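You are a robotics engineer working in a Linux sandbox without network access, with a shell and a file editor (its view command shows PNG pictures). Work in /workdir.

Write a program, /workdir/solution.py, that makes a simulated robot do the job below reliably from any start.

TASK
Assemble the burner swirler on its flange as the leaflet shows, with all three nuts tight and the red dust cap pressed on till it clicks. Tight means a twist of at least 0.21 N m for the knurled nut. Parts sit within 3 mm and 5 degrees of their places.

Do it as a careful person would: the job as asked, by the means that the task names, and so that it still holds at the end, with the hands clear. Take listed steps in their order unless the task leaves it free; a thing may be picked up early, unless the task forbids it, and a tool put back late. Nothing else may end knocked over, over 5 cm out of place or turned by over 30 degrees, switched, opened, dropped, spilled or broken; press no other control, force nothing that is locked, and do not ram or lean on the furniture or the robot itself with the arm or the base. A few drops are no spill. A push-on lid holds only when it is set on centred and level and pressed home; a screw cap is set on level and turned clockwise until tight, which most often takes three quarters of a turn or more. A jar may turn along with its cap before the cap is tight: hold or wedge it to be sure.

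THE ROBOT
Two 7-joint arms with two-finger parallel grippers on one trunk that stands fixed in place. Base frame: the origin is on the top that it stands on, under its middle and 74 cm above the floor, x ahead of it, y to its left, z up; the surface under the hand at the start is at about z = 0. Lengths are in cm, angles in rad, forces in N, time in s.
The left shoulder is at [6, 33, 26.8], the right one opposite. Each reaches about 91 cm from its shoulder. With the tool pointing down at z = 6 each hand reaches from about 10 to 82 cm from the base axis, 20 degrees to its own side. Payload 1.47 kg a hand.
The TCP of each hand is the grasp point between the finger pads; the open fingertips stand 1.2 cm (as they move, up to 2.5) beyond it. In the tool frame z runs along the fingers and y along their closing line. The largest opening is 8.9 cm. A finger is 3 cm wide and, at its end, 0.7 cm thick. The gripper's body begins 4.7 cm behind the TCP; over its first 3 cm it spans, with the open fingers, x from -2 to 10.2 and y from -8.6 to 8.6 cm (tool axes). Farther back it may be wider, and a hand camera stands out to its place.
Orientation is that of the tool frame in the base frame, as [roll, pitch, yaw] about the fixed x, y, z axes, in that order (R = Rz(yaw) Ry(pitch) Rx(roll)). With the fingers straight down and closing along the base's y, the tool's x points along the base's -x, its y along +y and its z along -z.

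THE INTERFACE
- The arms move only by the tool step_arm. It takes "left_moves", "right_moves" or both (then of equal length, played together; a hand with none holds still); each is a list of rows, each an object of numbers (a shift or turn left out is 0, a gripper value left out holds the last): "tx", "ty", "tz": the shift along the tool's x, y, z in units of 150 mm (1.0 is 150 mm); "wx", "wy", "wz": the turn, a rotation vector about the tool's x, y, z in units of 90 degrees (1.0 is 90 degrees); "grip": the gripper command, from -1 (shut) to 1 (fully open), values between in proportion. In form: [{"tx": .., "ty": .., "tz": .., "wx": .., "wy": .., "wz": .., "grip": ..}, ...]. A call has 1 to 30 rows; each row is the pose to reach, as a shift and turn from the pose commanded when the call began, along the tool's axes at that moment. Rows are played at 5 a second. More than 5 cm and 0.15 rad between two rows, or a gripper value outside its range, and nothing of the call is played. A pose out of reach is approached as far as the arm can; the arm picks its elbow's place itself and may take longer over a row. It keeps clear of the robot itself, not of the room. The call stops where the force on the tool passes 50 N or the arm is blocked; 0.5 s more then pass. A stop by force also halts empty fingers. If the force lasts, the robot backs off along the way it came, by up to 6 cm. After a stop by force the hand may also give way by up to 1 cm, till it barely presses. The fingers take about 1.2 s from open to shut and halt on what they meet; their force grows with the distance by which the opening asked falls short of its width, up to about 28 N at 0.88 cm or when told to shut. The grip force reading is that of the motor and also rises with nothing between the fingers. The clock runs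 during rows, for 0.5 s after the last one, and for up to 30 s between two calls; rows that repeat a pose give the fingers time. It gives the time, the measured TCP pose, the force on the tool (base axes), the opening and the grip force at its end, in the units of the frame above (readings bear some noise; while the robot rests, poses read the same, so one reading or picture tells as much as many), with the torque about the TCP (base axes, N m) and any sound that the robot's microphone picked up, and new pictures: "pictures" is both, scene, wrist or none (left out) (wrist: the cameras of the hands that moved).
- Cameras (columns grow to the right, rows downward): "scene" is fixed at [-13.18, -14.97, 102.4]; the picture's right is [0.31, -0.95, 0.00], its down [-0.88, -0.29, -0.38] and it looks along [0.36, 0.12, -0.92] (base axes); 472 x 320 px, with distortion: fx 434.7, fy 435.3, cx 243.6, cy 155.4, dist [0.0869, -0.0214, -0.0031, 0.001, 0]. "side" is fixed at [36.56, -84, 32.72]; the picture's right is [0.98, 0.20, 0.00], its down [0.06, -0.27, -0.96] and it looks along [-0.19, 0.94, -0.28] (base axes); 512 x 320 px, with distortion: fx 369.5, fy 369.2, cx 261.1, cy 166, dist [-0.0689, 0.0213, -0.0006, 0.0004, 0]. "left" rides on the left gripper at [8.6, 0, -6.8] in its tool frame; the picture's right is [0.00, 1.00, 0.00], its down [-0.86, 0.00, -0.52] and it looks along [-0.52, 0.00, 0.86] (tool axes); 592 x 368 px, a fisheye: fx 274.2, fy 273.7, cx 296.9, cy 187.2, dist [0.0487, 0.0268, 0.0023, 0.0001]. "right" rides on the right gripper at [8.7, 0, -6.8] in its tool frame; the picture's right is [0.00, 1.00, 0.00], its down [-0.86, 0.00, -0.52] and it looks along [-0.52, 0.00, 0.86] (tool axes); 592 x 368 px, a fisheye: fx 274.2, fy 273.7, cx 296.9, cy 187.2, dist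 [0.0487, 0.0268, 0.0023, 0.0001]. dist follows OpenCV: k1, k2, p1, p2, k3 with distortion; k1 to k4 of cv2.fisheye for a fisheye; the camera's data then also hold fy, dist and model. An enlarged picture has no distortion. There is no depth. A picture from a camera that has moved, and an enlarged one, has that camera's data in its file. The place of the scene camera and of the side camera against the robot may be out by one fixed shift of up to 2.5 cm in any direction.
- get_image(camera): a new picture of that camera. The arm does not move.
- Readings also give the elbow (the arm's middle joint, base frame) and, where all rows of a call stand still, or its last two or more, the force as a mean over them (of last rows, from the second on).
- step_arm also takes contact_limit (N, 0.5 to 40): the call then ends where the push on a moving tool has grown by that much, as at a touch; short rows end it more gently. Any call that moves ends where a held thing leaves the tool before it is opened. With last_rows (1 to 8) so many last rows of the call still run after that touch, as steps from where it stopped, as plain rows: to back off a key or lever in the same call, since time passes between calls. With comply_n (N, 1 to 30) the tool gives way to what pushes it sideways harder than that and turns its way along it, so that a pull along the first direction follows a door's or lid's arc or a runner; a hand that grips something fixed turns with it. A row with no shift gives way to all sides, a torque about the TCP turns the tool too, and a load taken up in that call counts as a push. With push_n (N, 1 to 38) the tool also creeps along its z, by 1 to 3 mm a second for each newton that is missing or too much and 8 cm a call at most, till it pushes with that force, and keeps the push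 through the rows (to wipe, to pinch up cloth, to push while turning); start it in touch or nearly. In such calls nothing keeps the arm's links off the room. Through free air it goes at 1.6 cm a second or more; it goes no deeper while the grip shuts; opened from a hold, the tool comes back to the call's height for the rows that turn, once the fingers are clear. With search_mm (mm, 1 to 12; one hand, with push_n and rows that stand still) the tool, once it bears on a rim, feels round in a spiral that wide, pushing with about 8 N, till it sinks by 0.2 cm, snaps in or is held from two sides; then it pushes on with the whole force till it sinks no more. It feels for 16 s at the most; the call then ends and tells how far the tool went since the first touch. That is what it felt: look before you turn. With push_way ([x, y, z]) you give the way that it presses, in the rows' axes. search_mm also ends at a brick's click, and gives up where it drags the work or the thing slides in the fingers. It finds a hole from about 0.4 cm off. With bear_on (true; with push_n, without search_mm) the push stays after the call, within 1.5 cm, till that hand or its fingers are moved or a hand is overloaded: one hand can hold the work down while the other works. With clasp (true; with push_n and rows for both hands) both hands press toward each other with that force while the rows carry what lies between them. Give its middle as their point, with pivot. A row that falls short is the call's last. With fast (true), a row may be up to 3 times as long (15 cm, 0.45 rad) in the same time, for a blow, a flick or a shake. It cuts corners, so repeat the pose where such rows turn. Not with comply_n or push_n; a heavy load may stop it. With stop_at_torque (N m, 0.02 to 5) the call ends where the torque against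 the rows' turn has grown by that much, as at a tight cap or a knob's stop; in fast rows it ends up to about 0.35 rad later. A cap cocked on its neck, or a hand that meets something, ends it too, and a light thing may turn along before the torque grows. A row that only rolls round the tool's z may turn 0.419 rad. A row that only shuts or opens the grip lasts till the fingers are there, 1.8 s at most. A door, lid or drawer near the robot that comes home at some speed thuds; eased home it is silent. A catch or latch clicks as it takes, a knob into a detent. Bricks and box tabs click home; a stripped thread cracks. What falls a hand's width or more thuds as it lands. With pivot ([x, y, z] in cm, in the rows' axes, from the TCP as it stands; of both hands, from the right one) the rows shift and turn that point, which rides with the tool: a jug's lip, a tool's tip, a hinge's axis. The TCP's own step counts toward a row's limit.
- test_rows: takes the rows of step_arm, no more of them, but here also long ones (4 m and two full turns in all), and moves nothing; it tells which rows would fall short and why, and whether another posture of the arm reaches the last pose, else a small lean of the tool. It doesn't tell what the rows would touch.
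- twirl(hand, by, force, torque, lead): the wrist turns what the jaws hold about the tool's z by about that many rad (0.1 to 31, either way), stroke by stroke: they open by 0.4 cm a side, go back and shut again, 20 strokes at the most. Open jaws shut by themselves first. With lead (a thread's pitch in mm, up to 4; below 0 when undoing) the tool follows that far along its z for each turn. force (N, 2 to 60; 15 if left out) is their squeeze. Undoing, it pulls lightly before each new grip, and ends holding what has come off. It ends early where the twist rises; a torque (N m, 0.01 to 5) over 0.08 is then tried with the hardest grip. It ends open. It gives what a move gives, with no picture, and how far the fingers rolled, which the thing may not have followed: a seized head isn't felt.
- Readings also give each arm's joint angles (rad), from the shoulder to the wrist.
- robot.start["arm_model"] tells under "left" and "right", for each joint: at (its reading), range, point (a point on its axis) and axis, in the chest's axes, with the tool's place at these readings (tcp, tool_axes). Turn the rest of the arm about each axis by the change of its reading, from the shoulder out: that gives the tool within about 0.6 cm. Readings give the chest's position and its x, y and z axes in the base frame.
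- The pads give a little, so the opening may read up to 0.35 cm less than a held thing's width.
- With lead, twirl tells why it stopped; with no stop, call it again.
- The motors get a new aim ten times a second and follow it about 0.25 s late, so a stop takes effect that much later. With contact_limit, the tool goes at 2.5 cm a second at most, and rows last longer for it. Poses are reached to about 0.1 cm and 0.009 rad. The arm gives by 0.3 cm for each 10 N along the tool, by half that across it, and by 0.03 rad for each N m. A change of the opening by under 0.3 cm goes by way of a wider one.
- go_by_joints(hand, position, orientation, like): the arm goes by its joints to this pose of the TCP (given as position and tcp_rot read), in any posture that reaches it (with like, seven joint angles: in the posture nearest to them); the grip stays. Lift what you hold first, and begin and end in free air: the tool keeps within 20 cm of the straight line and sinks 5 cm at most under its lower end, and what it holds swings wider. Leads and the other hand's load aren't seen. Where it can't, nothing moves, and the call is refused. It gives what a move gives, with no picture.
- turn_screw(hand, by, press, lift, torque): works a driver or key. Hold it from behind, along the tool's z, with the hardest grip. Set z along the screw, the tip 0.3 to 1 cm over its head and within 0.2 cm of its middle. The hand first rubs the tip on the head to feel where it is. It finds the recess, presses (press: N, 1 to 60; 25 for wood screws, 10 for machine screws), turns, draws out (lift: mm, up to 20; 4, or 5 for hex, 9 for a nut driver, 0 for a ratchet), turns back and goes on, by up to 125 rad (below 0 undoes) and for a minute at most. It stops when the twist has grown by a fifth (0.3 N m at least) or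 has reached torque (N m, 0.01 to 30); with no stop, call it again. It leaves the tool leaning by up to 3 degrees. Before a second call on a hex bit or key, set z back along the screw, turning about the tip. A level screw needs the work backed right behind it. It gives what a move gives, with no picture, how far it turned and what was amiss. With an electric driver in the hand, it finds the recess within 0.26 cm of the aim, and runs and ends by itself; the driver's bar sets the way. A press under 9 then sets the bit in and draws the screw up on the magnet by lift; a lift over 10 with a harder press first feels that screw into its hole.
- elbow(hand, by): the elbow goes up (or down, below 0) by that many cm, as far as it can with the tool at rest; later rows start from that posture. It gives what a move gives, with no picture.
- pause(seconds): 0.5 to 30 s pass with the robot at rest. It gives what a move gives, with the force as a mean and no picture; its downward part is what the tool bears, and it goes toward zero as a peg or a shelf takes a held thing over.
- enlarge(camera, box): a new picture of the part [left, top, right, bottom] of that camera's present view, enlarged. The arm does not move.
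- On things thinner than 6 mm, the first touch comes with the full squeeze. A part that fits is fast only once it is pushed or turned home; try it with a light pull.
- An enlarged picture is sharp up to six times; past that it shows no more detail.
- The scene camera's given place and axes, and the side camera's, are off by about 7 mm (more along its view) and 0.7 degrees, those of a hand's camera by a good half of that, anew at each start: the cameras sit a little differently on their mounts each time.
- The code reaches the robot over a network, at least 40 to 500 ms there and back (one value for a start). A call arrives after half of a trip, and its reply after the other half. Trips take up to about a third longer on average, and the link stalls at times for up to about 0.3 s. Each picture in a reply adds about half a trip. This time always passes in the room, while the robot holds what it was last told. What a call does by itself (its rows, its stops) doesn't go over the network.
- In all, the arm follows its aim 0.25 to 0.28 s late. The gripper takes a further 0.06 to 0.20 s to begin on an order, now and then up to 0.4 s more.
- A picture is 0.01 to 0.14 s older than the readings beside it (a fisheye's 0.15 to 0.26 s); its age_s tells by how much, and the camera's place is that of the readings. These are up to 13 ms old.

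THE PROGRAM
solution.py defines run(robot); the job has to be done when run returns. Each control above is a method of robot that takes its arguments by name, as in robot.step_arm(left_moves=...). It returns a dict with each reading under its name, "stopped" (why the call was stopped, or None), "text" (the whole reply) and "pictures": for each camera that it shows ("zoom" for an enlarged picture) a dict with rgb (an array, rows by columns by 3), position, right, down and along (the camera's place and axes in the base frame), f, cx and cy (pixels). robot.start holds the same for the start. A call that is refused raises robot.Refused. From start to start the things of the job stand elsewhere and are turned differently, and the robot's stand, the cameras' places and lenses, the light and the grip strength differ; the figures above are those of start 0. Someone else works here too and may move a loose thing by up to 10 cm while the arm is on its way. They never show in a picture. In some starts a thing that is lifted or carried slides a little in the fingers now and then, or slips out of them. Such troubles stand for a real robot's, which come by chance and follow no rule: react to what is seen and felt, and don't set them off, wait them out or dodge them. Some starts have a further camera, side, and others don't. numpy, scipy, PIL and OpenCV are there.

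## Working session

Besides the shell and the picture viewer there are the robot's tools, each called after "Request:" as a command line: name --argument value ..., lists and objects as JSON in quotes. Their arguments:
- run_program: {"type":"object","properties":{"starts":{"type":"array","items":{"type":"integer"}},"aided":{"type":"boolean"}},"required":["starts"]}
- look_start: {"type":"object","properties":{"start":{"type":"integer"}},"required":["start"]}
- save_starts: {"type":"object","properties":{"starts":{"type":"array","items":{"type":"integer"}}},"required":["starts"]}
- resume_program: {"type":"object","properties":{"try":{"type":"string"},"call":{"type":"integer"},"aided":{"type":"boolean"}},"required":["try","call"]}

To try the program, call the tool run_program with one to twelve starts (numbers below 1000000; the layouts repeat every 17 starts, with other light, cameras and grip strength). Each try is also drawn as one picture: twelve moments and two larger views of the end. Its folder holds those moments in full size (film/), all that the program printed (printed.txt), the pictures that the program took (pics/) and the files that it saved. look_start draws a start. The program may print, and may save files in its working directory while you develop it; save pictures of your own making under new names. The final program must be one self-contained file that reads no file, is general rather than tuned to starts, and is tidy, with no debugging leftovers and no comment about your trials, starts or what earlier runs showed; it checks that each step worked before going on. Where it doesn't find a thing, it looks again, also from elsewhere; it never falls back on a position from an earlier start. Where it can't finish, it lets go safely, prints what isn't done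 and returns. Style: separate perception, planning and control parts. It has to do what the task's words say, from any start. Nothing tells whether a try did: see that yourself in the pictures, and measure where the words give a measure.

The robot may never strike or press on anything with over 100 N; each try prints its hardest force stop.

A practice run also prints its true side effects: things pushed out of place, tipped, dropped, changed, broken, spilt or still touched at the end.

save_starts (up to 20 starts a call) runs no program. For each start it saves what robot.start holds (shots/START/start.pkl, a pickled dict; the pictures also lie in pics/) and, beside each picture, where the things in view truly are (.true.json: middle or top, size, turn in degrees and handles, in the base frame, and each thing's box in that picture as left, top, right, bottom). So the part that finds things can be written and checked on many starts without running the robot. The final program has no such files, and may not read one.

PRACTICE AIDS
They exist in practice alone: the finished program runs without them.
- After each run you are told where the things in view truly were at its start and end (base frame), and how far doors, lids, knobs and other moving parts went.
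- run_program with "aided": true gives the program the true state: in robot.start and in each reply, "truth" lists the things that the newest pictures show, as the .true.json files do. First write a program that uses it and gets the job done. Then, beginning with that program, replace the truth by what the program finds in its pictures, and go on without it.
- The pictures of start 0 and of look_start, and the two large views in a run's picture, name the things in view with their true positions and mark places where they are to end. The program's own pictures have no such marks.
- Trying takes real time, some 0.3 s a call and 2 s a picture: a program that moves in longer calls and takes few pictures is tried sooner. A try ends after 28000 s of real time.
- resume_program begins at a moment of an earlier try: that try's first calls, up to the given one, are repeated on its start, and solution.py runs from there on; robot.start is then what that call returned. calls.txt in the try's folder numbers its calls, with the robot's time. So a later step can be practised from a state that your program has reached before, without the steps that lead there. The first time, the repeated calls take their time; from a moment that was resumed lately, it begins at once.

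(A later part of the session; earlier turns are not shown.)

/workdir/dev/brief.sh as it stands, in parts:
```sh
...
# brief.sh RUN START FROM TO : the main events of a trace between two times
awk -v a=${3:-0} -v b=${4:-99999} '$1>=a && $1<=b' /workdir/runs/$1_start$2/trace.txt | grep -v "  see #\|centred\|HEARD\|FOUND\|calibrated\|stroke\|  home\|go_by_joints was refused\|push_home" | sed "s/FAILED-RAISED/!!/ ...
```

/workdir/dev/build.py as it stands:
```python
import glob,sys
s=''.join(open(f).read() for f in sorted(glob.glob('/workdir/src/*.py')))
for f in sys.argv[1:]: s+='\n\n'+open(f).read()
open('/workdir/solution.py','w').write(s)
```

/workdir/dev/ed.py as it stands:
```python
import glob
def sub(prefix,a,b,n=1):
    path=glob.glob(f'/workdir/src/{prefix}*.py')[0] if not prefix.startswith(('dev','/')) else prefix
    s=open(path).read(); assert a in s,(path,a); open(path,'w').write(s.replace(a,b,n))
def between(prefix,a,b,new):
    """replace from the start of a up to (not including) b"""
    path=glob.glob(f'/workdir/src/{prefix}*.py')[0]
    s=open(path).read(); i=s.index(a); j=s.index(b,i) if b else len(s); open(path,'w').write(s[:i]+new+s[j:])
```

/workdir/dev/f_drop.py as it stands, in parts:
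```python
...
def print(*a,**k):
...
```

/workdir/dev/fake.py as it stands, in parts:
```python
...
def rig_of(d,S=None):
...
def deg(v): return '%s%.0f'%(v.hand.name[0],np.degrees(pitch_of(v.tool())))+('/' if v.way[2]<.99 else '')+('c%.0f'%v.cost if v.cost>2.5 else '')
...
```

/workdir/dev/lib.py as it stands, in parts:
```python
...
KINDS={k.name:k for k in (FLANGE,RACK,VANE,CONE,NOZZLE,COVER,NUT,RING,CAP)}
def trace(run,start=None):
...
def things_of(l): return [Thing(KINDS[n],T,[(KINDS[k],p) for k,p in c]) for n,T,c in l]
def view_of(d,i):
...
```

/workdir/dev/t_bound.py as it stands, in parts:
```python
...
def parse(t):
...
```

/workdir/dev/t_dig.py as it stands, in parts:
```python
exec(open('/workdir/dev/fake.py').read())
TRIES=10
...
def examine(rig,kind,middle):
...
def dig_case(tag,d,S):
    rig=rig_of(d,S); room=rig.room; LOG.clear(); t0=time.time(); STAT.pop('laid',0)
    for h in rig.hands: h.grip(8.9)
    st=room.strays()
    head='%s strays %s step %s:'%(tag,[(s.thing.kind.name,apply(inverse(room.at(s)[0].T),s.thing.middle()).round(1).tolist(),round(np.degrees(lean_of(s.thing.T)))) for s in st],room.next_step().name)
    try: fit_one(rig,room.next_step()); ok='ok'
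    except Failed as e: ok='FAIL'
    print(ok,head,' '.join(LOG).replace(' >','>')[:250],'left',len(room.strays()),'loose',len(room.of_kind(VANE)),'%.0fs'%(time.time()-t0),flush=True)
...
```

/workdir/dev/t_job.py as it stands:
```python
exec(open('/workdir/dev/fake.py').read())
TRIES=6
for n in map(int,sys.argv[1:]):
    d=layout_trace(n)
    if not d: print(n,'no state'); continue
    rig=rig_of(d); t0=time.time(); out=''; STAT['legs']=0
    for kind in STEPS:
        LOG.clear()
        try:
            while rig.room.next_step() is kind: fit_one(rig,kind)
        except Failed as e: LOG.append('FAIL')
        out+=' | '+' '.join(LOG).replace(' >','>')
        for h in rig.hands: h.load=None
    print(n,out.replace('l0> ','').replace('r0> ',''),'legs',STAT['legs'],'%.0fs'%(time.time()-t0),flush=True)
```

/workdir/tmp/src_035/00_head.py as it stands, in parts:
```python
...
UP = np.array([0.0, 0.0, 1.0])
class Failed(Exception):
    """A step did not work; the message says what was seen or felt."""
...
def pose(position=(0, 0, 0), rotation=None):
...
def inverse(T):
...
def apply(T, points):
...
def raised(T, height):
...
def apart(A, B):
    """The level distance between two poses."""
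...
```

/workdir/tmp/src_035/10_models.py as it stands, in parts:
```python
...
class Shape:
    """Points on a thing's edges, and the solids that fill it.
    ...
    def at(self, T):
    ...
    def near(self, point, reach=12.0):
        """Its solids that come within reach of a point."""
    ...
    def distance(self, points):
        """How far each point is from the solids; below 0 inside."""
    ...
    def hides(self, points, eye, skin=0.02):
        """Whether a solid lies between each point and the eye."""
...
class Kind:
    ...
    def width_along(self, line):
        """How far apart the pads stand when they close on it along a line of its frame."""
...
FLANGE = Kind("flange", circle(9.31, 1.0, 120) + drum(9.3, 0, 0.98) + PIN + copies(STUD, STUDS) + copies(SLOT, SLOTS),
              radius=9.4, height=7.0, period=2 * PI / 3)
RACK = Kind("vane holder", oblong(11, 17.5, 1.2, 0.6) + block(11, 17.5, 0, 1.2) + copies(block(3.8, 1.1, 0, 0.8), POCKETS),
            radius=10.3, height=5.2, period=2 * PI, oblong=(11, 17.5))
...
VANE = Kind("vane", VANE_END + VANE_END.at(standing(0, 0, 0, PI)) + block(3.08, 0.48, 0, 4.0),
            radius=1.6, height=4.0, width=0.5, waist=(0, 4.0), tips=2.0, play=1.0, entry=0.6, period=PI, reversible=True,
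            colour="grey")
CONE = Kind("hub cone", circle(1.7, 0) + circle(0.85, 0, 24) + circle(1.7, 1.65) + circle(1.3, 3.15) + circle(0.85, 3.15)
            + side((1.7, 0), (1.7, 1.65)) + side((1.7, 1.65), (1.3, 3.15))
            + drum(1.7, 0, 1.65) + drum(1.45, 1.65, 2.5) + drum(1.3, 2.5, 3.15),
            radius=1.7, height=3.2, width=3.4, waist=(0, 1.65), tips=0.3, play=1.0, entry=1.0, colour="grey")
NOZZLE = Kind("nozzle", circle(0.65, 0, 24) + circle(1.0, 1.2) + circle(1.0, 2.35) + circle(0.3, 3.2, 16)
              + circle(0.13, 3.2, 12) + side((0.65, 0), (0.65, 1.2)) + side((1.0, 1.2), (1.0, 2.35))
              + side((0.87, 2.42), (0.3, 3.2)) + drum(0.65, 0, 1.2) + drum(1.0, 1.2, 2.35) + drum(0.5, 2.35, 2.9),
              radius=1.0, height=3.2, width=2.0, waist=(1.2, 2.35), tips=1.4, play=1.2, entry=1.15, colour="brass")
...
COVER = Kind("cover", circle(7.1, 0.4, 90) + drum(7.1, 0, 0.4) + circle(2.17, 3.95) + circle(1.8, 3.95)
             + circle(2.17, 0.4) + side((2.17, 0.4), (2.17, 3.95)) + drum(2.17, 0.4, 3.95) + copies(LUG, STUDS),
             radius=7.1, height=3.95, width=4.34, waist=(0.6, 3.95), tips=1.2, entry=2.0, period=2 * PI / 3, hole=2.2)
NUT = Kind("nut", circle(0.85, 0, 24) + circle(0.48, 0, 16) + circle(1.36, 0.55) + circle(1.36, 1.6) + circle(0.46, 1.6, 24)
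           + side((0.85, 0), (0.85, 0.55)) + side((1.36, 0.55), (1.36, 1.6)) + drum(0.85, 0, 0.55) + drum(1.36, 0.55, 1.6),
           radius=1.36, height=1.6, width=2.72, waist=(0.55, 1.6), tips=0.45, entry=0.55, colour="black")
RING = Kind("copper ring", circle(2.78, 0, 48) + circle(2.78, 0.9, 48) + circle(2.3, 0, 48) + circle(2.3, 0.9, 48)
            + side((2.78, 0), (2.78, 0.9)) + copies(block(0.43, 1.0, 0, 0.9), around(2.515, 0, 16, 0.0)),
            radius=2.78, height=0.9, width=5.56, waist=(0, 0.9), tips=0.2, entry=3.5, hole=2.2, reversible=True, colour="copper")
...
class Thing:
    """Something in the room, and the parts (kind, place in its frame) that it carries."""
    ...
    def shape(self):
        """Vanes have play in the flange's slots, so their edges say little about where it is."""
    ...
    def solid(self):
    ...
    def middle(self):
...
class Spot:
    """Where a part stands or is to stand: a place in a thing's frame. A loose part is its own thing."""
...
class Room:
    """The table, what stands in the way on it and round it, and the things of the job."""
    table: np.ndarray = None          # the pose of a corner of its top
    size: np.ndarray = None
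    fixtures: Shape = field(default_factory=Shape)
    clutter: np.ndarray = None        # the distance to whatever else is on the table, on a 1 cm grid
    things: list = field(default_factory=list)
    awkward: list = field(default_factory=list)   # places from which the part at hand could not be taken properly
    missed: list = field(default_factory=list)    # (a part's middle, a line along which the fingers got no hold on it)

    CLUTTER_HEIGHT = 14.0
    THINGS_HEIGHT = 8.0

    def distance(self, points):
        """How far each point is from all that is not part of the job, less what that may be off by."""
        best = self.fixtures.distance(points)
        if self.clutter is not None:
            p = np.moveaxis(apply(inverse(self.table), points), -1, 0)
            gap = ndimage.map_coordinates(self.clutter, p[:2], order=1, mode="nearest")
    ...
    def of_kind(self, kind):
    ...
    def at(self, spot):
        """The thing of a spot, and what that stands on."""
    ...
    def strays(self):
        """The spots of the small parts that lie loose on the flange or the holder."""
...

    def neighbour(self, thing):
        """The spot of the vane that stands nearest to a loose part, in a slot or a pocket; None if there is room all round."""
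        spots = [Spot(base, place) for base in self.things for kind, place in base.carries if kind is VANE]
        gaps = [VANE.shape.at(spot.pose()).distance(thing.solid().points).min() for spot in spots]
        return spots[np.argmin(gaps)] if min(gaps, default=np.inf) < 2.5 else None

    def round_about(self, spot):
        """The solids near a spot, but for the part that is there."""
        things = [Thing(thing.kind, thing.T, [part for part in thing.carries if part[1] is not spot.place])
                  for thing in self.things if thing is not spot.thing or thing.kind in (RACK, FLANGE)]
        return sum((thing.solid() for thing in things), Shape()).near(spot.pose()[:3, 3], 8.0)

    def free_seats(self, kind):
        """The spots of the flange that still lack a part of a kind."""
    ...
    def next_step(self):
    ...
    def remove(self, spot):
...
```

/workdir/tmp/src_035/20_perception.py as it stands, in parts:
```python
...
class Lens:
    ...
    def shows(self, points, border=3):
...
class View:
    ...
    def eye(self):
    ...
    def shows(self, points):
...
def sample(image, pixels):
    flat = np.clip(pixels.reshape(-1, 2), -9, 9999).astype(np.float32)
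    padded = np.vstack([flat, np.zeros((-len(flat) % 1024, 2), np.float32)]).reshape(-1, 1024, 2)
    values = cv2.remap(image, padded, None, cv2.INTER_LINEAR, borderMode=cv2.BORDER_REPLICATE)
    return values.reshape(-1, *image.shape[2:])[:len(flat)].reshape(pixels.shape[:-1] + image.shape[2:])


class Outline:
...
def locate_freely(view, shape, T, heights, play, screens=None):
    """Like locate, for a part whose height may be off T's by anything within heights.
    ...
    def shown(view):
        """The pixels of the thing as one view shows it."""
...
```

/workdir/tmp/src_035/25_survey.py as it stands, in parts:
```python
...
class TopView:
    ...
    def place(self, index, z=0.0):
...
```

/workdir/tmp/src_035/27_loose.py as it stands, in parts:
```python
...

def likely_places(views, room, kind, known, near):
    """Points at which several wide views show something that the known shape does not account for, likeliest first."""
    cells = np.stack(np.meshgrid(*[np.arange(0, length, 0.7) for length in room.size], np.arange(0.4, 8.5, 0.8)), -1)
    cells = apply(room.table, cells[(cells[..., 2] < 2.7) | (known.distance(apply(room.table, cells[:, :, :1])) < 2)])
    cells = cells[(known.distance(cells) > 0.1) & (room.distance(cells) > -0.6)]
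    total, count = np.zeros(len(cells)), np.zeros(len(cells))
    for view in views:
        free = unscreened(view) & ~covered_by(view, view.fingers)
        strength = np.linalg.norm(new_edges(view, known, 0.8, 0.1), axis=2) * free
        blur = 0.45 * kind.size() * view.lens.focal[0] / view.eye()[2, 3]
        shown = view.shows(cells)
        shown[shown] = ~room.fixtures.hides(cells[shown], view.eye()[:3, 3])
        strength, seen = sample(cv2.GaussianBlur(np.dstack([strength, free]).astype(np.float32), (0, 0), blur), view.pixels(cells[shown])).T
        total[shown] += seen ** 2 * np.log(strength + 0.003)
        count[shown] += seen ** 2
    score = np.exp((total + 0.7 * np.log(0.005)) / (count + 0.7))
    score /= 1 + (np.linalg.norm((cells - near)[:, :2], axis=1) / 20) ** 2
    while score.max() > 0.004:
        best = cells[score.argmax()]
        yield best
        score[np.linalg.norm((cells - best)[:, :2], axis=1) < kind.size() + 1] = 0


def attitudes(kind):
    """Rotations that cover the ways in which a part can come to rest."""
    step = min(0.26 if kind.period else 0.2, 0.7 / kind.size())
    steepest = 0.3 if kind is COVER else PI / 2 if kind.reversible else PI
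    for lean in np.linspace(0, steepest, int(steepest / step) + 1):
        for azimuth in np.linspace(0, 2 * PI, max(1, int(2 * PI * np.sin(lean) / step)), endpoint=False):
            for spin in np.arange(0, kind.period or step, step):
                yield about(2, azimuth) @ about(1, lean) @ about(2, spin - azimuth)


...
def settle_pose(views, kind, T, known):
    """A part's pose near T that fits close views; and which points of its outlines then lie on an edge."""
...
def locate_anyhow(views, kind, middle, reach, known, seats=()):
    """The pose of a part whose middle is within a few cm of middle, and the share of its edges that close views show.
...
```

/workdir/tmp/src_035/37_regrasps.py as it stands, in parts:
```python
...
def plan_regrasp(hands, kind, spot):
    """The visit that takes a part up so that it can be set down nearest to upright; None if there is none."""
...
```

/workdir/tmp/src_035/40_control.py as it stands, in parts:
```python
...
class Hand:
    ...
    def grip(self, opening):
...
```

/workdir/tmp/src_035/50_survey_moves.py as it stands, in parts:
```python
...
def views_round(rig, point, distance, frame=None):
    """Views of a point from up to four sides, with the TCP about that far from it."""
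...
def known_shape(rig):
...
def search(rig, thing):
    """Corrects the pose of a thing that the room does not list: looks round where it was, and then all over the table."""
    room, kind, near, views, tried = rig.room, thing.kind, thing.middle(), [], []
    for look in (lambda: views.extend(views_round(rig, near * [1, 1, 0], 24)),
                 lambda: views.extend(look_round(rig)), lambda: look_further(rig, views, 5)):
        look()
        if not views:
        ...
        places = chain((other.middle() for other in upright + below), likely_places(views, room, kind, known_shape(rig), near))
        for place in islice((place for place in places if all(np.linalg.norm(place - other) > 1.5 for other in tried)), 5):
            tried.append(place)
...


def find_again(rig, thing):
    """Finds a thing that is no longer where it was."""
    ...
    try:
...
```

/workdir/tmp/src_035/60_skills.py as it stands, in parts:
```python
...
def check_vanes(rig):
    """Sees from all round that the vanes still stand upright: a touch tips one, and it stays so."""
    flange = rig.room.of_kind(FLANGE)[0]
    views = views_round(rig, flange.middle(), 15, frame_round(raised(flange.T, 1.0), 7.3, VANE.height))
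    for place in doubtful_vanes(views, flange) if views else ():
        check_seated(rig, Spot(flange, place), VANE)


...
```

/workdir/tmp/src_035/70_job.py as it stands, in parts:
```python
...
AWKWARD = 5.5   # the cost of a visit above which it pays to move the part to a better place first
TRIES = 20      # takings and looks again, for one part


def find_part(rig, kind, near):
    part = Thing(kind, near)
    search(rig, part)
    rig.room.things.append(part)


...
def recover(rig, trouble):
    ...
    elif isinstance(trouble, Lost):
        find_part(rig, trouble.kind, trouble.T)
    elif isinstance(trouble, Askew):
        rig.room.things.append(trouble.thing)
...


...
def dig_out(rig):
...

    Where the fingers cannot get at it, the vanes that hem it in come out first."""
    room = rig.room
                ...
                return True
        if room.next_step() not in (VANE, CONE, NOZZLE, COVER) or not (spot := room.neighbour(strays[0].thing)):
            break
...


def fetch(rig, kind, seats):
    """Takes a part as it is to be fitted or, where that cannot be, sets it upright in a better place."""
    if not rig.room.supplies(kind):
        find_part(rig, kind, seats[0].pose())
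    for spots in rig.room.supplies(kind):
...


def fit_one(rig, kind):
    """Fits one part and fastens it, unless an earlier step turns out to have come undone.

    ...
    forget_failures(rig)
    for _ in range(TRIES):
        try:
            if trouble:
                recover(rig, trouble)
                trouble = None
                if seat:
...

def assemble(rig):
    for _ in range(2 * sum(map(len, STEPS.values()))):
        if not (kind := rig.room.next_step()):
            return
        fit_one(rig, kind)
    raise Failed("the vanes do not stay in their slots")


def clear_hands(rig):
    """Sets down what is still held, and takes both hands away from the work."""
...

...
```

```bash
cd /workdir; export OMP_NUM_THREADS=1; python3 - <<'E'
import sys; sys.path.insert(0,'dev')
from ed import *
sub('20','np.zeros((-len(flat) % 1024, 2), np.float32)','np.zeros((1024 - len(flat) % 1024, 2), np.float32)')
between('10','    def neighbour(self, thing):','    def round_about(','''    def neighbour(self, thing):
        """Of the vanes and the empty hub cone that stand round a loose part, the nearest as (kind, spot); None if none is near."""
        kinds = (VANE, CONE) if self.free_seats(NOZZLE) else (VANE,)
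        parts = [(kind, Spot(base, place)) for base in self.things for kind, place in base.carries if kind in kinds]
        gaps = [kind.shape.at(spot.pose()).distance(thing.solid().points).min() for kind, spot in parts]
        return parts[np.argmin(gaps)] if min(gaps, default=np.inf) < 2.5 else None

''')
sub('10','''    CLUTTER_HEIGHT = 14.0''','''    lost: dict = field(default_factory=dict)      # for a kind, where such a part was last known to be
    searched: list = field(default_factory=list)  # places at which a lost part has been looked for in vain

    CLUTTER_HEIGHT = 14.0''')
between('70','''        if room.next_step() not in (VANE, CONE, NOZZLE, COVER) or not''','''def fetch(''','''        if room.next_step() not in (VANE, CONE, NOZZLE, COVER) or not (neighbour := room.neighbour(strays[0].thing)):
            break
        kind, spot = neighbour
        room.remove(spot)
        part = Thing(kind, spot.pose())
        room.things.append(examine(rig, kind, part.middle()) or part)
    return False


''')
sub('70','Where the fingers cannot get at it, the vanes that hem it in come out first.','Where the fingers cannot get at it, the parts that hem it in come out first.')
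sub('70','''    part = Thing(kind, near)
    search(rig, part)
''','''    part, rig.room.lost[kind] = Thing(kind, near), near
    search(rig, part)
    del rig.room.lost[kind]
''')
sub('70','find_part(rig, kind, seats[0].pose())','find_part(rig, kind, rig.room.lost.get(kind, seats[0].pose()))')
sub('50','''    room, kind, near, views, tried = rig.room, thing.kind, thing.middle(), [], []
''','''    room, kind, near, views = rig.room, thing.kind, thing.middle(), []
''')
between('50','''        for place in islice((place''','''def find_again(''','''        for place in islice((place for place in places if all(np.linalg.norm(place - other) > 1.5 for other in room.searched)), 5):
            room.searched.append(place)
            if found := examine(rig, kind, place):
                thing.T, room.searched = found.T, []
                return
    raise Failed(f"the {kind.name} was not found")


''')
sub('70','''TRIES = 20      # takings and looks again, for one part
''','''TRIES = 20      # takings and looks again, for one part
PATIENCE = 1800     # s, for getting one part further
''')
sub('70','def fit_one(rig, kind):','def fit_one(rig, kind, deadline):')
sub('70','''    for _ in range(TRIES):
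        try:
''','''    for _ in range(TRIES):
        if rig.readings["clock"] > deadline:
            break
        try:
''')
between('70','def assemble(rig):','def clear_hands(','''def assemble(rig):
    flange, most, deadline = rig.room.of_kind(FLANGE)[0], -1, 0.0
    while kind := rig.room.next_step():
        if len(flange.carries) > most:
            most, deadline = len(flange.carries), rig.readings["clock"] + PATIENCE
        fit_one(rig, kind, deadline)


''')
sub('60','''    flange = rig.room.of_kind(FLANGE)[0]
    views = views_round(rig, flange.middle(), 15,''','''    flange = rig.room.of_kind(FLANGE)[0]
    if any(apart(cover.T, flange.T) < FLANGE.radius + 4 for cover in rig.room.of_kind(COVER)):    # it hides them
        return
    views = views_round(rig, flange.middle(), 15,''')
E
sed -i 's/fit_one(rig,room.next_step())/[fit_one(rig,room.next_step(),1e9) for _ in range(7) if room.next_step() in (VANE,CONE,NOZZLE)]/; s/\[:250\]/[:420]/' dev/t_dig.py; sed -i 's/fit_one(rig,kind)/fit_one(rig,kind,1e9)/' dev/t_job.py
cat > tmp/p.py <<'E'
exec(open('/workdir/dev/t_dig.py').read().split("if __name__")[0])
s=int(sys.argv[1]); d=trace(35,s); d.pop('log')
S=[S for S in d['states'] if any(t.thing.kind is NOZZLE for t in Room(things=things_of(S['things'])).strays())][0]
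rig=rig_of(d,S); room=rig.room; F=room.of_kind(FLANGE)[0]; N=room.of_kind(NOZZLE)[0]
for h in rig.hands: h.grip(8.9)
print(s,'nozzle in flange',apply(inverse(F.T),N.middle()),'axis',F.T[:3,:3].T@N.T[:3,2],[k.name[0] for k,p in F.carries])
for i in range(6):
    t0=time.time(); v=plan_regrasp(rig.hands,NOZZLE,Spot(N)); print(' plan',v and (deg(v),NOZZLE.width_along(v.grasp[:3,1])),'%.0fs'%(time.time()-t0),flush=True)
    nb=room.neighbour(N)
    if v or not nb: break
    print(' remove',nb[0].name,nb[1].place[:2,3]); room.remove(nb[1])
E
(timeout 100 python3 tmp/p.py 85 > tmp/j1.txt 2>&1 &); timeout 100 python3 tmp/p.py 91; sleep 3; cat tmp/j1.txt
```

```text
91 nozzle in flange [-2.48 -0.76  2.13] axis [ 0.32 -0.89  0.32] ['v', 'v', 'v', 'v', 'v', 'h']
 plan None 8s
 remove hub cone [0. 0.]
 plan ('l-28', 2.0) 15s
85 nozzle in flange [2.54 1.35 2.05] axis [ 0.66 -0.71  0.24] ['v', 'v', 'v', 'v', 'v', 'h']
 plan None 6s
 remove hub cone [0. 0.]
 plan ('r-5', 2.0) 9s
```

```bash
cd /workdir; export OMP_NUM_THREADS=1; python3 - <<'E'
import sys; sys.path.insert(0,'dev')
from ed import *
sub('70','''        find_part(rig, trouble.kind, trouble.T)
''','''        rig.room.searched = []
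        find_part(rig, trouble.kind, trouble.T)
''')
E
awk '$1>690 && $1<1400' runs/035_start90/trace.txt | grep "==\|EXAMINED\|FAILED\|SEARCH\|FOUND" | head -14 | cut -c1-150; echo; for s in 86 87 88 92 94 95; do echo "-- $s"; grep "FAILED" runs/035_start$s/trace.txt | grep -v "'put', 'fit_one', 'assemble'" | cut -c1-130 | sed "s/'__init__', //;s/FAILED-RAISED//" | head -7; done; (timeout 200 python3 dev/t_job.py 15 10 > tmp/j1.txt 2>&1 &) ; timeout 60 python3 dev/t_job.py 11 | cut -c1-200
```

```text
 715.0   EXAMINED vane #[82, 83, 84, 85] near [ 50.4 -34.    2. ] q=0.92 at [ 50.42 -33.99   2.01] lean 1 truth [ 50.4 -34.    2. ] 0
 715.0 == vane: right at [ 50.42 -33.99   0.  ] lean 0 pitch -0 heading -90 cost 1.2 call 334
 750.1 FAILED-RAISED the vane is gone from the fingers or its place ['__init__', 'check_loads', 'swing', 'follow_route']
 751.8   SEARCH vane [30.84 19.09 13.47] call 348
 800.7   EXAMINED vane #[92, 93, 94, 95] near [50.6 14.9  2. ] q=0.50 at [53.03 12.73  1.75] lean 55 truth [35.8 17.6  3. ] 0
 839.1   EXAMINED vane #[96, 97, 98, 99] near [51.3 32.4  2. ] q=0.68 at [52.65 33.78  3.12] lean 26 truth [35.8 17.6  3. ] 0
 876.5   EXAMINED vane #[100, 101, 102, 103] near [49.9 18.4  2. ] q=0.47 at [51.32 18.22  2.3 ] lean 44 truth [35.8 17.6  3. ] 0
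 910.7   EXAMINED vane #[104, 105, 106, 107] near [37.3 22.6  0.4] q=0.73 at [37.28 20.07  1.44] lean 75 truth [35.8 17.6  3. ] 0
 949.0   EXAMINED vane #[108, 109, 110, 111] near [52.  35.9  1.2] q=0.68 at [52.48 33.48  3.  ] lean 84 truth [35.8 17.6  3. ] 0
1030.2   EXAMINED vane #[120, 121, 122, 123] near [50.6 11.4  2. ] q=0.52 at [51.95 14.22  3.44] lean 65 truth [35.8 17.6  3. ] 0
1072.2   EXAMINED vane #[124, 125, 126, 127] near [50.6 24.   2. ] q=0.43 at [52.61 22.8   3.18] lean 33 truth [35.8 17.6  3. ] 0
1110.8   EXAMINED vane #[128, 129, 130, 131] near [50.6 28.9  2. ] q=0.56 at [53.52 26.19  1.36] lean 83 truth [35.8 17.6  3. ] 0
1151.7   EXAMINED vane #[132, 133, 134, 135] near [49.9  7.9  2. ] q=0.44 at [51.52 10.81  2.43] lean 57 truth [35.8 17.6  3. ] 0
1194.6   EXAMINED vane #[136, 137, 138, 139] near [51.3 39.4  1.2] q=0.58 at [53.96 36.48  2.02] lean 49 truth [35.8 17.6  3. ] 0

-- 86
2157.2  the vane does not sit in its place ['check_seated', 'check_vanes', 'fit_one']
2402.7  the vane does not sit in its place ['check_seated', 'check_vanes', 'fit_one']
3270.1  the copper ring is not where it was ['sight', 'come_down', 'take']
-- 87
1817.6  the vane does not sit in its place ['check_seated', 'check_vanes', 'fit_one']
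1869.1  the vane is gone from the fingers or its place ['check_loads', 'swing', 'follow_route']
1950.7  the vane is gone from the fingers or its place ['check_loads', 'swing', 'follow_route']
2389.7  the nut is gone from the fingers or its place ['check_loads', 'play', 'move']
2945.7  the dust cap is not where it was ['sight', 'come_down', 'take']
-- 88
1824.2  the vane is not where it was ['sight', 'come_down', 'take']
-- 92
1020.0  go_by_joints was refused: it found no way there; nothing moved ['call', 'swing', 'follow_route', 'travel']
1667.0  the vane is gone from the fingers or its place ['check_loads', 'swing', 'follow_route']
2204.1  the hub cone is gone from the fingers or its place ['check_loads', 'play', 'move']
2532.4  the hub cone is not where it was ['sight', 'come_down', 'take']
-- 94
 871.4  go_by_joints was refused: it found no way there; nothing moved ['call', 'swing', 'follow_route', 'travel']
1303.8  the vane does not sit in its place ['check_seated', 'check_vanes', 'fit_one']
2494.7  the copper ring is not where it was ['sight', 'come_down', 'take']
-- 95
 311.5  the vane is gone from the fingers or its place ['check_loads', 'play', 'move']
 587.6  the vane is gone from the fingers or its place ['check_loads', 'swing', 'follow_route']
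1395.1  go_by_joints was refused: it found no way there; nothing moved ['call', 'swing', 'follow_route', 'travel']
1395.1  go_by_joints was refused: it found no way there; nothing moved ['call', 'swing', 'follow_route', 'travel']
1397.1  go_by_joints was refused: it found no way there; nothing moved ['call', 'swing', 'follow_route', 'travel']
1398.5  go_by_joints was refused: it found no way there; nothing moved ['call', 'swing', 'follow_route', 'travel']
1399.7  go_by_joints was refused: it found no way there; nothing moved ['call', 'swing', 'follow_route', 'travel']
11  | | | l0c3> | pinch[1,1,1,1,1,1,1,1,1] | l0c3> tl1.6 l0c4> tl1.6 r-12c3> tr1.6 | l-20> | l0c5> p legs 67 12s
```

```bash
cd /workdir; export OMP_NUM_THREADS=1; cat tmp/j1.txt | cut -c1-200; cat > tmp/p.py <<'E'
exec(open('/workdir/dev/fake.py').read())
d=trace(35,90); S=[S for S in d['states'] if S['readings']['clock']>749][0]; rig=rig_of(d,S); room=rig.room
ids=[i for i,e in enumerate(d['log']) if 750<e['clock']<1400 and 'examine' not in e['by']]; print(ids)
V=[view_of(d,i) for i in ids]; true=np.array([53.7,-9,.9]); near=np.array([30.84,19.09,13.47]); known=known_shape(rig)
print('true dist known %.2f room %.2f'%(known.distance(true),room.distance(true[None])[0]), 'false', room.distance(np.array([[50.6,14.9,2],[51.3,32.4,2],[49.9,18.4,2]])))
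src=open('/workdir/src/27_loose.py').read(); a=src.index('def likely_places'); b=src.index('def attitudes'); f=src[a:b]
for name,g in (('old',f),('new',f.replace("    while score.max()","    score *= np.clip(room.distance(cells) / 4, 0.15, 1)\n    while score.max()").replace('yield best','yield np.r_[best,score.max()*100]'))):
    exec(g)
    for n in (4,12,len(V)):
        P=np.array(list(islice(likely_places(V[:n],room,VANE,known,near),40))); k=np.flatnonzero(np.linalg.norm(P[:,:2]-true[:2],axis=1)<2.8)
        print(name,n,'rank',k,'of',len(P),P[k[:1]], P[:4].round(1).tolist() if name=='new' else '')
E
timeout 120 python3 tmp/p.py
```

```text
15  | | l0c3> | | pinch[1,1,1,1,1,1,1,1,1] | tl1.6 tr1.6 r0c3> tr1.6 | | p legs 58 9s
10  | | | | pinch[1,1,1,1,1,1,1,1,1] | l0c3> tl1.6 l0c3> tl1.6 l40 _l40(44,51) L0 tl1.6 | | r0c4> p legs 68 20s
[88, 89, 90, 91, 112, 113, 114, 115, 116, 117, 118, 119, 140, 141, 142, 143, 144]
true dist known 0.50 room 12.41 false [0.5  0.37 1.21]
old 4 rank [] of 40 [] 
old 12 rank [] of 40 [] 
old 17 rank [] of 40 [] 
new 4 rank [] of 40 [] [[37.3, 22.6, 0.4, 3.9], [24.7, 16.3, 1.2, 3.9], [34.5, 19.8, 1.2, 3.9], [40.1, 19.8, 0.4, 3.2]]
new 12 rank [] of 40 [] [[37.3, 22.6, 0.4, 4.9], [34.5, 19.8, 1.2, 4.2], [24.7, 16.3, 1.2, 4.2], [46.4, 36.6, 8.4, 3.6]]
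new 17 rank [30] of 40 [[51.3  -8.9   1.2   2.16]] [[37.3, 22.6, 0.4, 5.1], [33.8, 20.5, 1.2, 4.1], [24.7, 16.3, 2.0, 4.0], [40.1, 19.8, 0.4, 3.9]]
```

```bash
cd /workdir; export OMP_NUM_THREADS=1; for f in runs/03[345]_*/trace.txt; do awk -v f=$f '/check_loads/{w=($0~/swing/)?"swing":"move"; n=0} w&&/SEARCH/{s=$0; sub(/.*\[/,"",s); sub(/\].*/,"",s)} w&&/EXAMINED/{n++} w&&/FOUND/{t=$0; sub(/.*\[/,"",t); sub(/\].*/,"",t); split(s,a," "); split(t,b," "); printf "%s:%s %.0fcm n%d | ", w,$3, sqrt((a[1]-b[1])^2+(a[2]-b[2])^2), n; w=""}' $f; done; echo; grep -n "go_by_joints" runs/035_start90/calls.txt | sed -n '1p' | cut -c1-200; awk 'NR>=344 && NR<=349' runs/035_start90/calls.txt | cut -c1-260
cat > tmp/p.py <<'E'
exec(open('/workdir/dev/fake.py').read())
import re
src=open('/workdir/src/27_loose.py').read(); a=src.index('def likely_places'); b=src.index('def attitudes'); f=src[a:b]
exec(f.replace('yield best','yield np.r_[best,score.max()*100]'))
for s in map(int,sys.argv[1:]):
    d=trace(35,s); L=open(f'/workdir/runs/035_start{s}/trace.txt').read().split('\n'); rig=rig_of(d); room=rig.room; out=[]
    num=lambda l:np.array(l[l.index('[')+1:l.index(']')].split(),float)
    for i,l in enumerate(L):
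        if 'SEARCH' in l:
            fo=next((m for m in L[i:] if 'FOUND' in m),None); t0=float(l.split()[0]); kind=next(k for n,k in KINDS.items() if 'SEARCH '+n+' [' in l)
            if not fo or kind in(FLANGE,RACK) or float(fo.split()[0])-t0>600: continue
            ids=[j for j,e in enumerate(d['log']) if t0<e['clock']<float(fo.split()[0]) and 'examine' not in e['by']][:4]
            V=[view_of(d,j) for j in ids]; room.things=V[0].things; true=num(fo)
            P=np.array(list(islice(likely_places(V,room,kind,known_shape(rig),num(l)),8))); k=np.flatnonzero(np.linalg.norm(P[:,:2]-true[:2],axis=1)<2.8) if len(P) else []
            fx=room.distance(P[:,:3])<2 if len(P) else []
            out.append('%s r%s s%.0f d%.0f fx%.0f'%(kind.name[:4],k[0] if len(k) else '-',P[k[0],3] if len(k) else 0,room.distance(true[None])[0],P[fx,3].max() if np.any(fx) else 0))
    print(s,' | '.join(out),flush=True)
E
(timeout 130 python3 tmp/p.py 86 87 88 92 > tmp/j1.txt 2>&1 &); timeout 130 python3 tmp/p.py 93 94 95 90; sleep 5; cat tmp/j1.txt
```

```text
swing:vane 7cm n17 | swing:nozzle 3cm n1 | move:nozzle 12cm n1 | swing:nozzle 3cm n1 | move:hub 1cm n1 | swing:vane 9cm n4 | swing:nozzle 20cm n1 | move:vane 1cm n1 | swing:vane 2cm n1 | move:nut 2cm n1 | move:copper 0cm n1 | swing:vane 9cm n1 | swing:vane 9cm n1 | move:nut 4cm n1 | swing:vane 10cm n2 | swing:vane 7cm n2 | swing:vane 3cm n16 | swing:vane 7cm n3 | move:hub 1cm n1 | move:vane 0cm n1 | swing:vane 3cm n13 | move:nut 1cm n1 | 
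5:5 5.9 s go_by_joints
344 744.2 s step_arm
345 745.4 s step_arm
346 747.3 s go_by_joints
347 750.1 s go_by_joints
348 751.8 s step_arm
349 754.0 s go_by_joints
93 vane r0 s9 d17 fx5 | vane r3 s6 d1 fx9 | vane r0 s12 d1 fx12 | vane r2 s6 d12 fx9 | cove r0 s6 d15 fx3 | nut r- s0 d9 fx12 | copp r0 s11 d16 fx6 | dust r- s0 d16 fx6
94 vane r1 s7 d11 fx8 | vane r3 s6 d16 fx7 | vane r5 s6 d11 fx8 | hub  r0 s11 d19 fx6 | nozz r- s0 d17 fx7 | nut r1 s7 d20 fx7 | copp r0 s13 d19 fx3
95 vane r0 s10 d16 fx6 | vane r0 s10 d16 fx5 | vane r7 s5 d12 fx10 | vane r0 s9 d7 fx6 | vane r1 s7 d15 fx8 | nozz r0 s9 d18 fx8 | nut r0 s14 d27 fx4
90 vane r0 s8 d22 fx3 | vane r0 s6 d16 fx5 | vane r1 s9 d19 fx0 | vane r0 s9 d25 fx4 | vane r0 s7 d22 fx5 | vane r- s0 d16 fx7 | vane r- s0 d16 fx7 | vane r- s0 d16 fx7
86 vane r0 s7 d16 fx6 | vane r0 s6 d18 fx5 | hub  r0 s13 d18 fx8 | cove r0 s6 d17 fx2 | copp r0 s10 d18 fx5 | copp r0 s13 d15 fx0 | dust r0 s9 d8 fx7
87 vane r5 s4 d15 fx8 | vane r0 s9 d13 fx7 | vane r5 s6 d10 fx10 | hub  r0 s12 d16 fx7 | vane r0 s6 d22 fx3 | vane r0 s8 d23 fx4 | nut r0 s15 d31 fx0 | copp r0 s10 d18 fx6 | dust r0 s8 d25 fx0 | dust r- s0 d17 fx7
88 vane r2 s7 d11 fx9 | vane r0 s9 d15 fx7 | vane r1 s8 d10 fx11 | vane r0 s6 d10 fx5 | nut r2 s6 d20 fx6
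92 vane r2 s5 d14 fx5 | vane r1 s8 d8 fx9 | vane r2 s6 d13 fx7 | vane r2 s7 d14 fx0 | hub  r0 s14 d13 fx7 | hub  r0 s11 d14 fx8 | hub  r0 s13 d10 fx6 | cove r1 s3 d15 fx2
```

```bash
cd /workdir; export OMP_NUM_THREADS=1; python3 - <<'E'
import sys; sys.path.insert(0,'dev')
from ed import *
sub('27','''        shown = view.shows(cells)
        shown[shown] = ~room.fixtures.hides(cells[shown], view.eye()[:3, 3])
''','''        eye, shown = view.eye()[:3, 3], view.shows(cells)
        ground = eye + (cells - eye) * eye[2] / (eye[2] - cells[:, 2:])
        shown[shown] = ~room.fixtures.hides(ground[shown], eye, skin=-0.7)    # neither behind a fixture nor seen against one
''')
E
(timeout 130 python3 tmp/p.py 86 87 88 92 > tmp/j1.txt 2>&1 &); timeout 130 python3 tmp/p.py 93 94 95 90; sleep 5; cat tmp/j1.txt
```

```text
93 vane r0 s9 d17 fx4 | vane r0 s5 d1 fx5 | vane r0 s10 d1 fx10 | vane r0 s6 d12 fx5 | cove r0 s6 d15 fx2 | nut r0 s5 d9 fx5 | copp r0 s11 d16 fx4 | dust r- s0 d16 fx4
94 vane r0 s7 d11 fx4 | vane r0 s6 d16 fx4 | vane r0 s6 d11 fx4 | hub  r0 s11 d19 fx4 | nozz r2 s4 d17 fx4 | nut r0 s7 d20 fx4 | copp r0 s13 d19 fx3
95 vane r0 s10 d16 fx4 | vane r0 s10 d16 fx4 | vane r5 s5 d12 fx6 | vane r0 s9 d7 fx4 | vane r0 s7 d15 fx5 | nozz r0 s9 d18 fx4 | nut r0 s14 d27 fx0
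90 vane r0 s8 d22 fx0 | vane r0 s6 d16 fx0 | vane r1 s9 d19 fx0 | vane r0 s9 d25 fx3 | vane r0 s7 d22 fx0 | vane r4 s4 d16 fx5 | vane r4 s4 d16 fx5 | vane r5 s4 d16 fx4
86 vane r0 s7 d16 fx5 | vane r0 s6 d18 fx4 | hub  r0 s13 d18 fx4 | cove r0 s6 d17 fx2 | copp r0 s10 d18 fx4 | copp r0 s13 d15 fx0 | dust r0 s9 d8 fx4
87 vane r0 s4 d15 fx3 | vane r0 s9 d13 fx4 | vane r0 s6 d10 fx5 | hub  r0 s12 d16 fx4 | vane r0 s6 d22 fx3 | vane r0 s8 d23 fx3 | nut r0 s15 d31 fx0 | copp r0 s10 d18 fx4 | dust r0 s8 d25 fx0 | dust r- s0 d17 fx4
88 vane r0 s7 d11 fx4 | vane r0 s9 d15 fx4 | vane r0 s8 d10 fx5 | vane r0 s6 d10 fx5 | nut r0 s6 d20 fx0
92 vane r1 s5 d14 fx0 | vane r0 s8 d8 fx5 | vane r0 s6 d13 fx4 | vane r2 s7 d14 fx0 | hub  r0 s14 d13 fx6 | hub  r0 s11 d14 fx4 | hub  r0 s13 d10 fx5 | cove r- s0 d15 fx2
```

```bash
cd /workdir; export OMP_NUM_THREADS=1; cat > tmp/p2.py <<'E'
exec(open('/workdir/dev/fake.py').read())
d=trace(35,94); n=len(d['log']); V=[view_of(d,i) for i in range(n-4,n)]; rig=rig_of(d,d['states'][-1]); rig.room.things=V[0].things
F=rig.room.of_kind(FLANGE)[0]; print([v.e['by'][:2] for v in V][0], [t['centre'] for t in V[0].e['truth'] if 'ring' in t['name']])
for m in (F.T[:3,3]+5.9*UP,F.T[:3,3]+[1,0,3]):
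    seats=[raised(s.pose(),h) for s in rig.room.free_seats(RING) for h in(-.8,0,.8)]
    T,q=locate_anyhow(V,RING,m,2.9,known_shape(rig),seats); print(Thing(RING,T).middle(),q)
print(len(settle_pose(V,VANE,pose((500,0,0)),Shape())[1]), locate_freely(V[0],NUT.shape,pose((500,0,0)),(-.3,.3),.1)[1])
E
timeout 100 python3 tmp/p2.py 2>&1 | tail -8; cat src/70_job.py | sed -n 1,150p; sed -n 1,60p src/25_survey.py | grep -n "#" 
```

```text
/workdir/src/20_perception.py:215: RuntimeWarning: Mean of empty slice.
  fits.append((hits.mean() - 0.03 * np.linalg.norm(x / spread), placed(x), hits.mean()))
numpy/_core/_methods.py:144: RuntimeWarning: invalid value encountered in scalar divide
  ret = ret.dtype.type(ret / rcount)
['views_round', 'examine'] [[30.4, 20.7, 5.9]]
[30.38 20.69  5.8 ] 0.9926289926289926
[30.38 20.69  5.8 ] 0.9926289926289926
0 nan


# ======================================================================
# The job
# ======================================================================

AWKWARD = 5.5   # the cost of a visit above which it pays to move the part to a better place first
TRIES = 20      # takings and looks again, for one part
PATIENCE = 1800     # s, for getting one part further


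def find_part(rig, kind, near):
    part, rig.room.lost[kind] = Thing(kind, near), near
    search(rig, part)
    del rig.room.lost[kind]
    rig.room.things.append(part)


def stand_aside(hand):
    """Sets the held part down on the table and sees how it has come to rest."""
    laid = set_down(hand)
    found = examine(hand.rig, laid.kind, laid.middle())
    if not found:
        raise Lost(laid.kind, laid.T)
    hand.rig.room.things.append(found)


def recover(rig, trouble):
    """Clears the way for another try, and brings what is known of the room up to date."""
    print(f"Trying again: {trouble}.")
    for hand in rig.hands:
        back_off(hand)
    if isinstance(trouble, Missing):
        find_again(rig, trouble.thing)
    elif isinstance(trouble, Lost):
        rig.room.searched = []
        find_part(rig, trouble.kind, trouble.T)
    elif isinstance(trouble, Askew):
        rig.room.things.append(trouble.thing)
    elif isinstance(trouble, BadHold):
        stand_aside(next(hand for hand in rig.hands if hand.load))


def forget_failures(rig):
    rig.room.missed = []
    for hand in rig.hands:
        hand.shunned = []


def move_aside(visit, kind):
    visit.hand.rig.room.awkward.append(visit.spot.pose()[:3, 3])
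    take(visit, kind)
    stand_aside(visit.hand)


def dig_out(rig):
    """Moves a part that lies on the flange or the holder to the table; returns whether it has.

    Where the fingers cannot get at it, the parts that hem it in come out first."""
    room = rig.room
    while strays := room.strays():
        for spot in strays:
            if visit := plan_regrasp(rig.hands, spot.thing.kind, spot):
                move_aside(visit, spot.thing.kind)
                if len(strays) > 1:
                    forget_failures(rig)
                return True
        if room.next_step() not in (VANE, CONE, NOZZLE, COVER) or not (neighbour := room.neighbour(strays[0].thing)):
            break
        kind, spot = neighbour
        room.remove(spot)
        part = Thing(kind, spot.pose())
        room.things.append(examine(rig, kind, part.middle()) or part)
    return False


def fetch(rig, kind, seats):
    """Takes a part as it is to be fitted or, where that cannot be, sets it upright in a better place."""
    if not rig.room.supplies(kind):
        find_part(rig, kind, rig.room.lost.get(kind, seats[0].pose()))
    for spots in rig.room.supplies(kind):
        direct = plan_transfer(rig.hands, kind, spots, seats)
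        if not direct or direct.cost > AWKWARD:
            regrasp = next(filter(None, (plan_regrasp(rig.hands, kind, spot) for spot in spots)), None)
            if regrasp and (not direct or regrasp.cost < direct.cost - 2):
                return move_aside(regrasp, kind)
        if direct:
            return take(direct, kind)
    forget_failures(rig)
    raise Missing(rig.room.supplies(kind)[0][0].thing)


def fit_one(rig, kind, deadline):
    """Fits one part and fastens it, unless an earlier step turns out to have come undone.

    The vanes go in slot by slot, anticlockwise: that leaves the fingers the most room."""
    trouble, seat, rig.clicked, rig.room.awkward = None, None, False, []
    forget_failures(rig)
    for _ in range(TRIES):
        if rig.readings["clock"] > deadline:
            break
        try:
            if trouble:
                recover(rig, trouble)
                trouble = None
                if seat:
                    check_seated(rig, seat, kind)
            seats = rig.room.free_seats(kind)[:1 if kind is VANE else None]
            if not seat and not any(hand.load for hand in rig.hands):
                if dig_out(rig):
                    continue
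                if rig.room.next_step() is not kind:
                    return
                if kind in (CONE, NOZZLE, COVER):
                    check_vanes(rig)
                fetch(rig, kind, seats)
            for hand in rig.hands:
                if hand.load:
                    seat = put(hand, seats)
            if seat:
                if kind is NUT:
                    tighten(rig, seat)
                if kind is CAP:
                    press_cap(rig, seat)
                return
        except Failed as failure:
            trouble = failure
            if isinstance(trouble, (Lost, Askew)):
                seat = None
    raise Failed(f"a {kind.name} could not be fitted" + f" ({trouble})" * bool(trouble))


def assemble(rig):
    flange, most, deadline = rig.room.of_kind(FLANGE)[0], -1, 0.0
    while kind := rig.room.next_step():
        if len(flange.carries) > most:
            most, deadline = len(flange.carries), rig.readings["clock"] + PATIENCE
        fit_one(rig, kind, deadline)


def clear_hands(rig):
    """Sets down what is still held, and takes both hands away from the work."""
    for hand in rig.hands:
        with suppress(Failed):
            back_off(hand)
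            if hand.load:
                set_down(hand)
    for flange in rig.room.of_kind(FLANGE):
        for hand in rig.hands:
            with suppress(Failed):
3:# ======================================================================
4:# Perception, from above: the table, what stands in the way, and where the parts are
5:# ======================================================================
7:ENOUGH_DETAIL = 5.0     # pixels per cm
37:    warmth = np.log(relative[..., 0] / relative[..., 2]) - 0.36     # 0 for grey
```

```bash
cd /workdir; cp -r src tmp/src_036; python3 dev/build.py; python3 -c "
import ast;s=open('solution.py').read();ast.parse(s);print(len(s.splitlines()), max(map(len,s.splitlines())))
import solution"; grep -n "open(\|pickle\|truth\|print(" solution.py
```

```text
2556 140
293:    def footprint(self, points):
431:                if thing is spot.thing or thing.kind.footprint(apply(inverse(thing.T), spot.pose()[:3, 3])) < 2.0]
444:                and any(base.kind.footprint(apply(inverse(base.T), thing.middle())) < 0.3 for base in bases)]
958:            gap = kind.footprint(points @ about(2, yaw))
977:                score[thing.kind.footprint(apply(inverse(thing.T), self.cells)) < 0.5 * min(kind.radius, 3)] = 0
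1006:            covered &= thing.kind.footprint(apply(inverse(thing.T), self.cells)) > 1.5
1621:                  + [thing.kind.footprint(apply(inverse(thing.T), cells)) - 2 * (thing.kind.height > 3.5) for thing in room.things]
1622:                  + [foot.kind.footprint(cells - foot.T[:3, 3]) - 9 for foot in rig.feet], 0) - kind.size()
2424:    print(f"Trying again: {trouble}.")
2555:        print(f"Not done: {trouble}. Still to be fitted: {', '.join(left) or 'nothing'}.")
```

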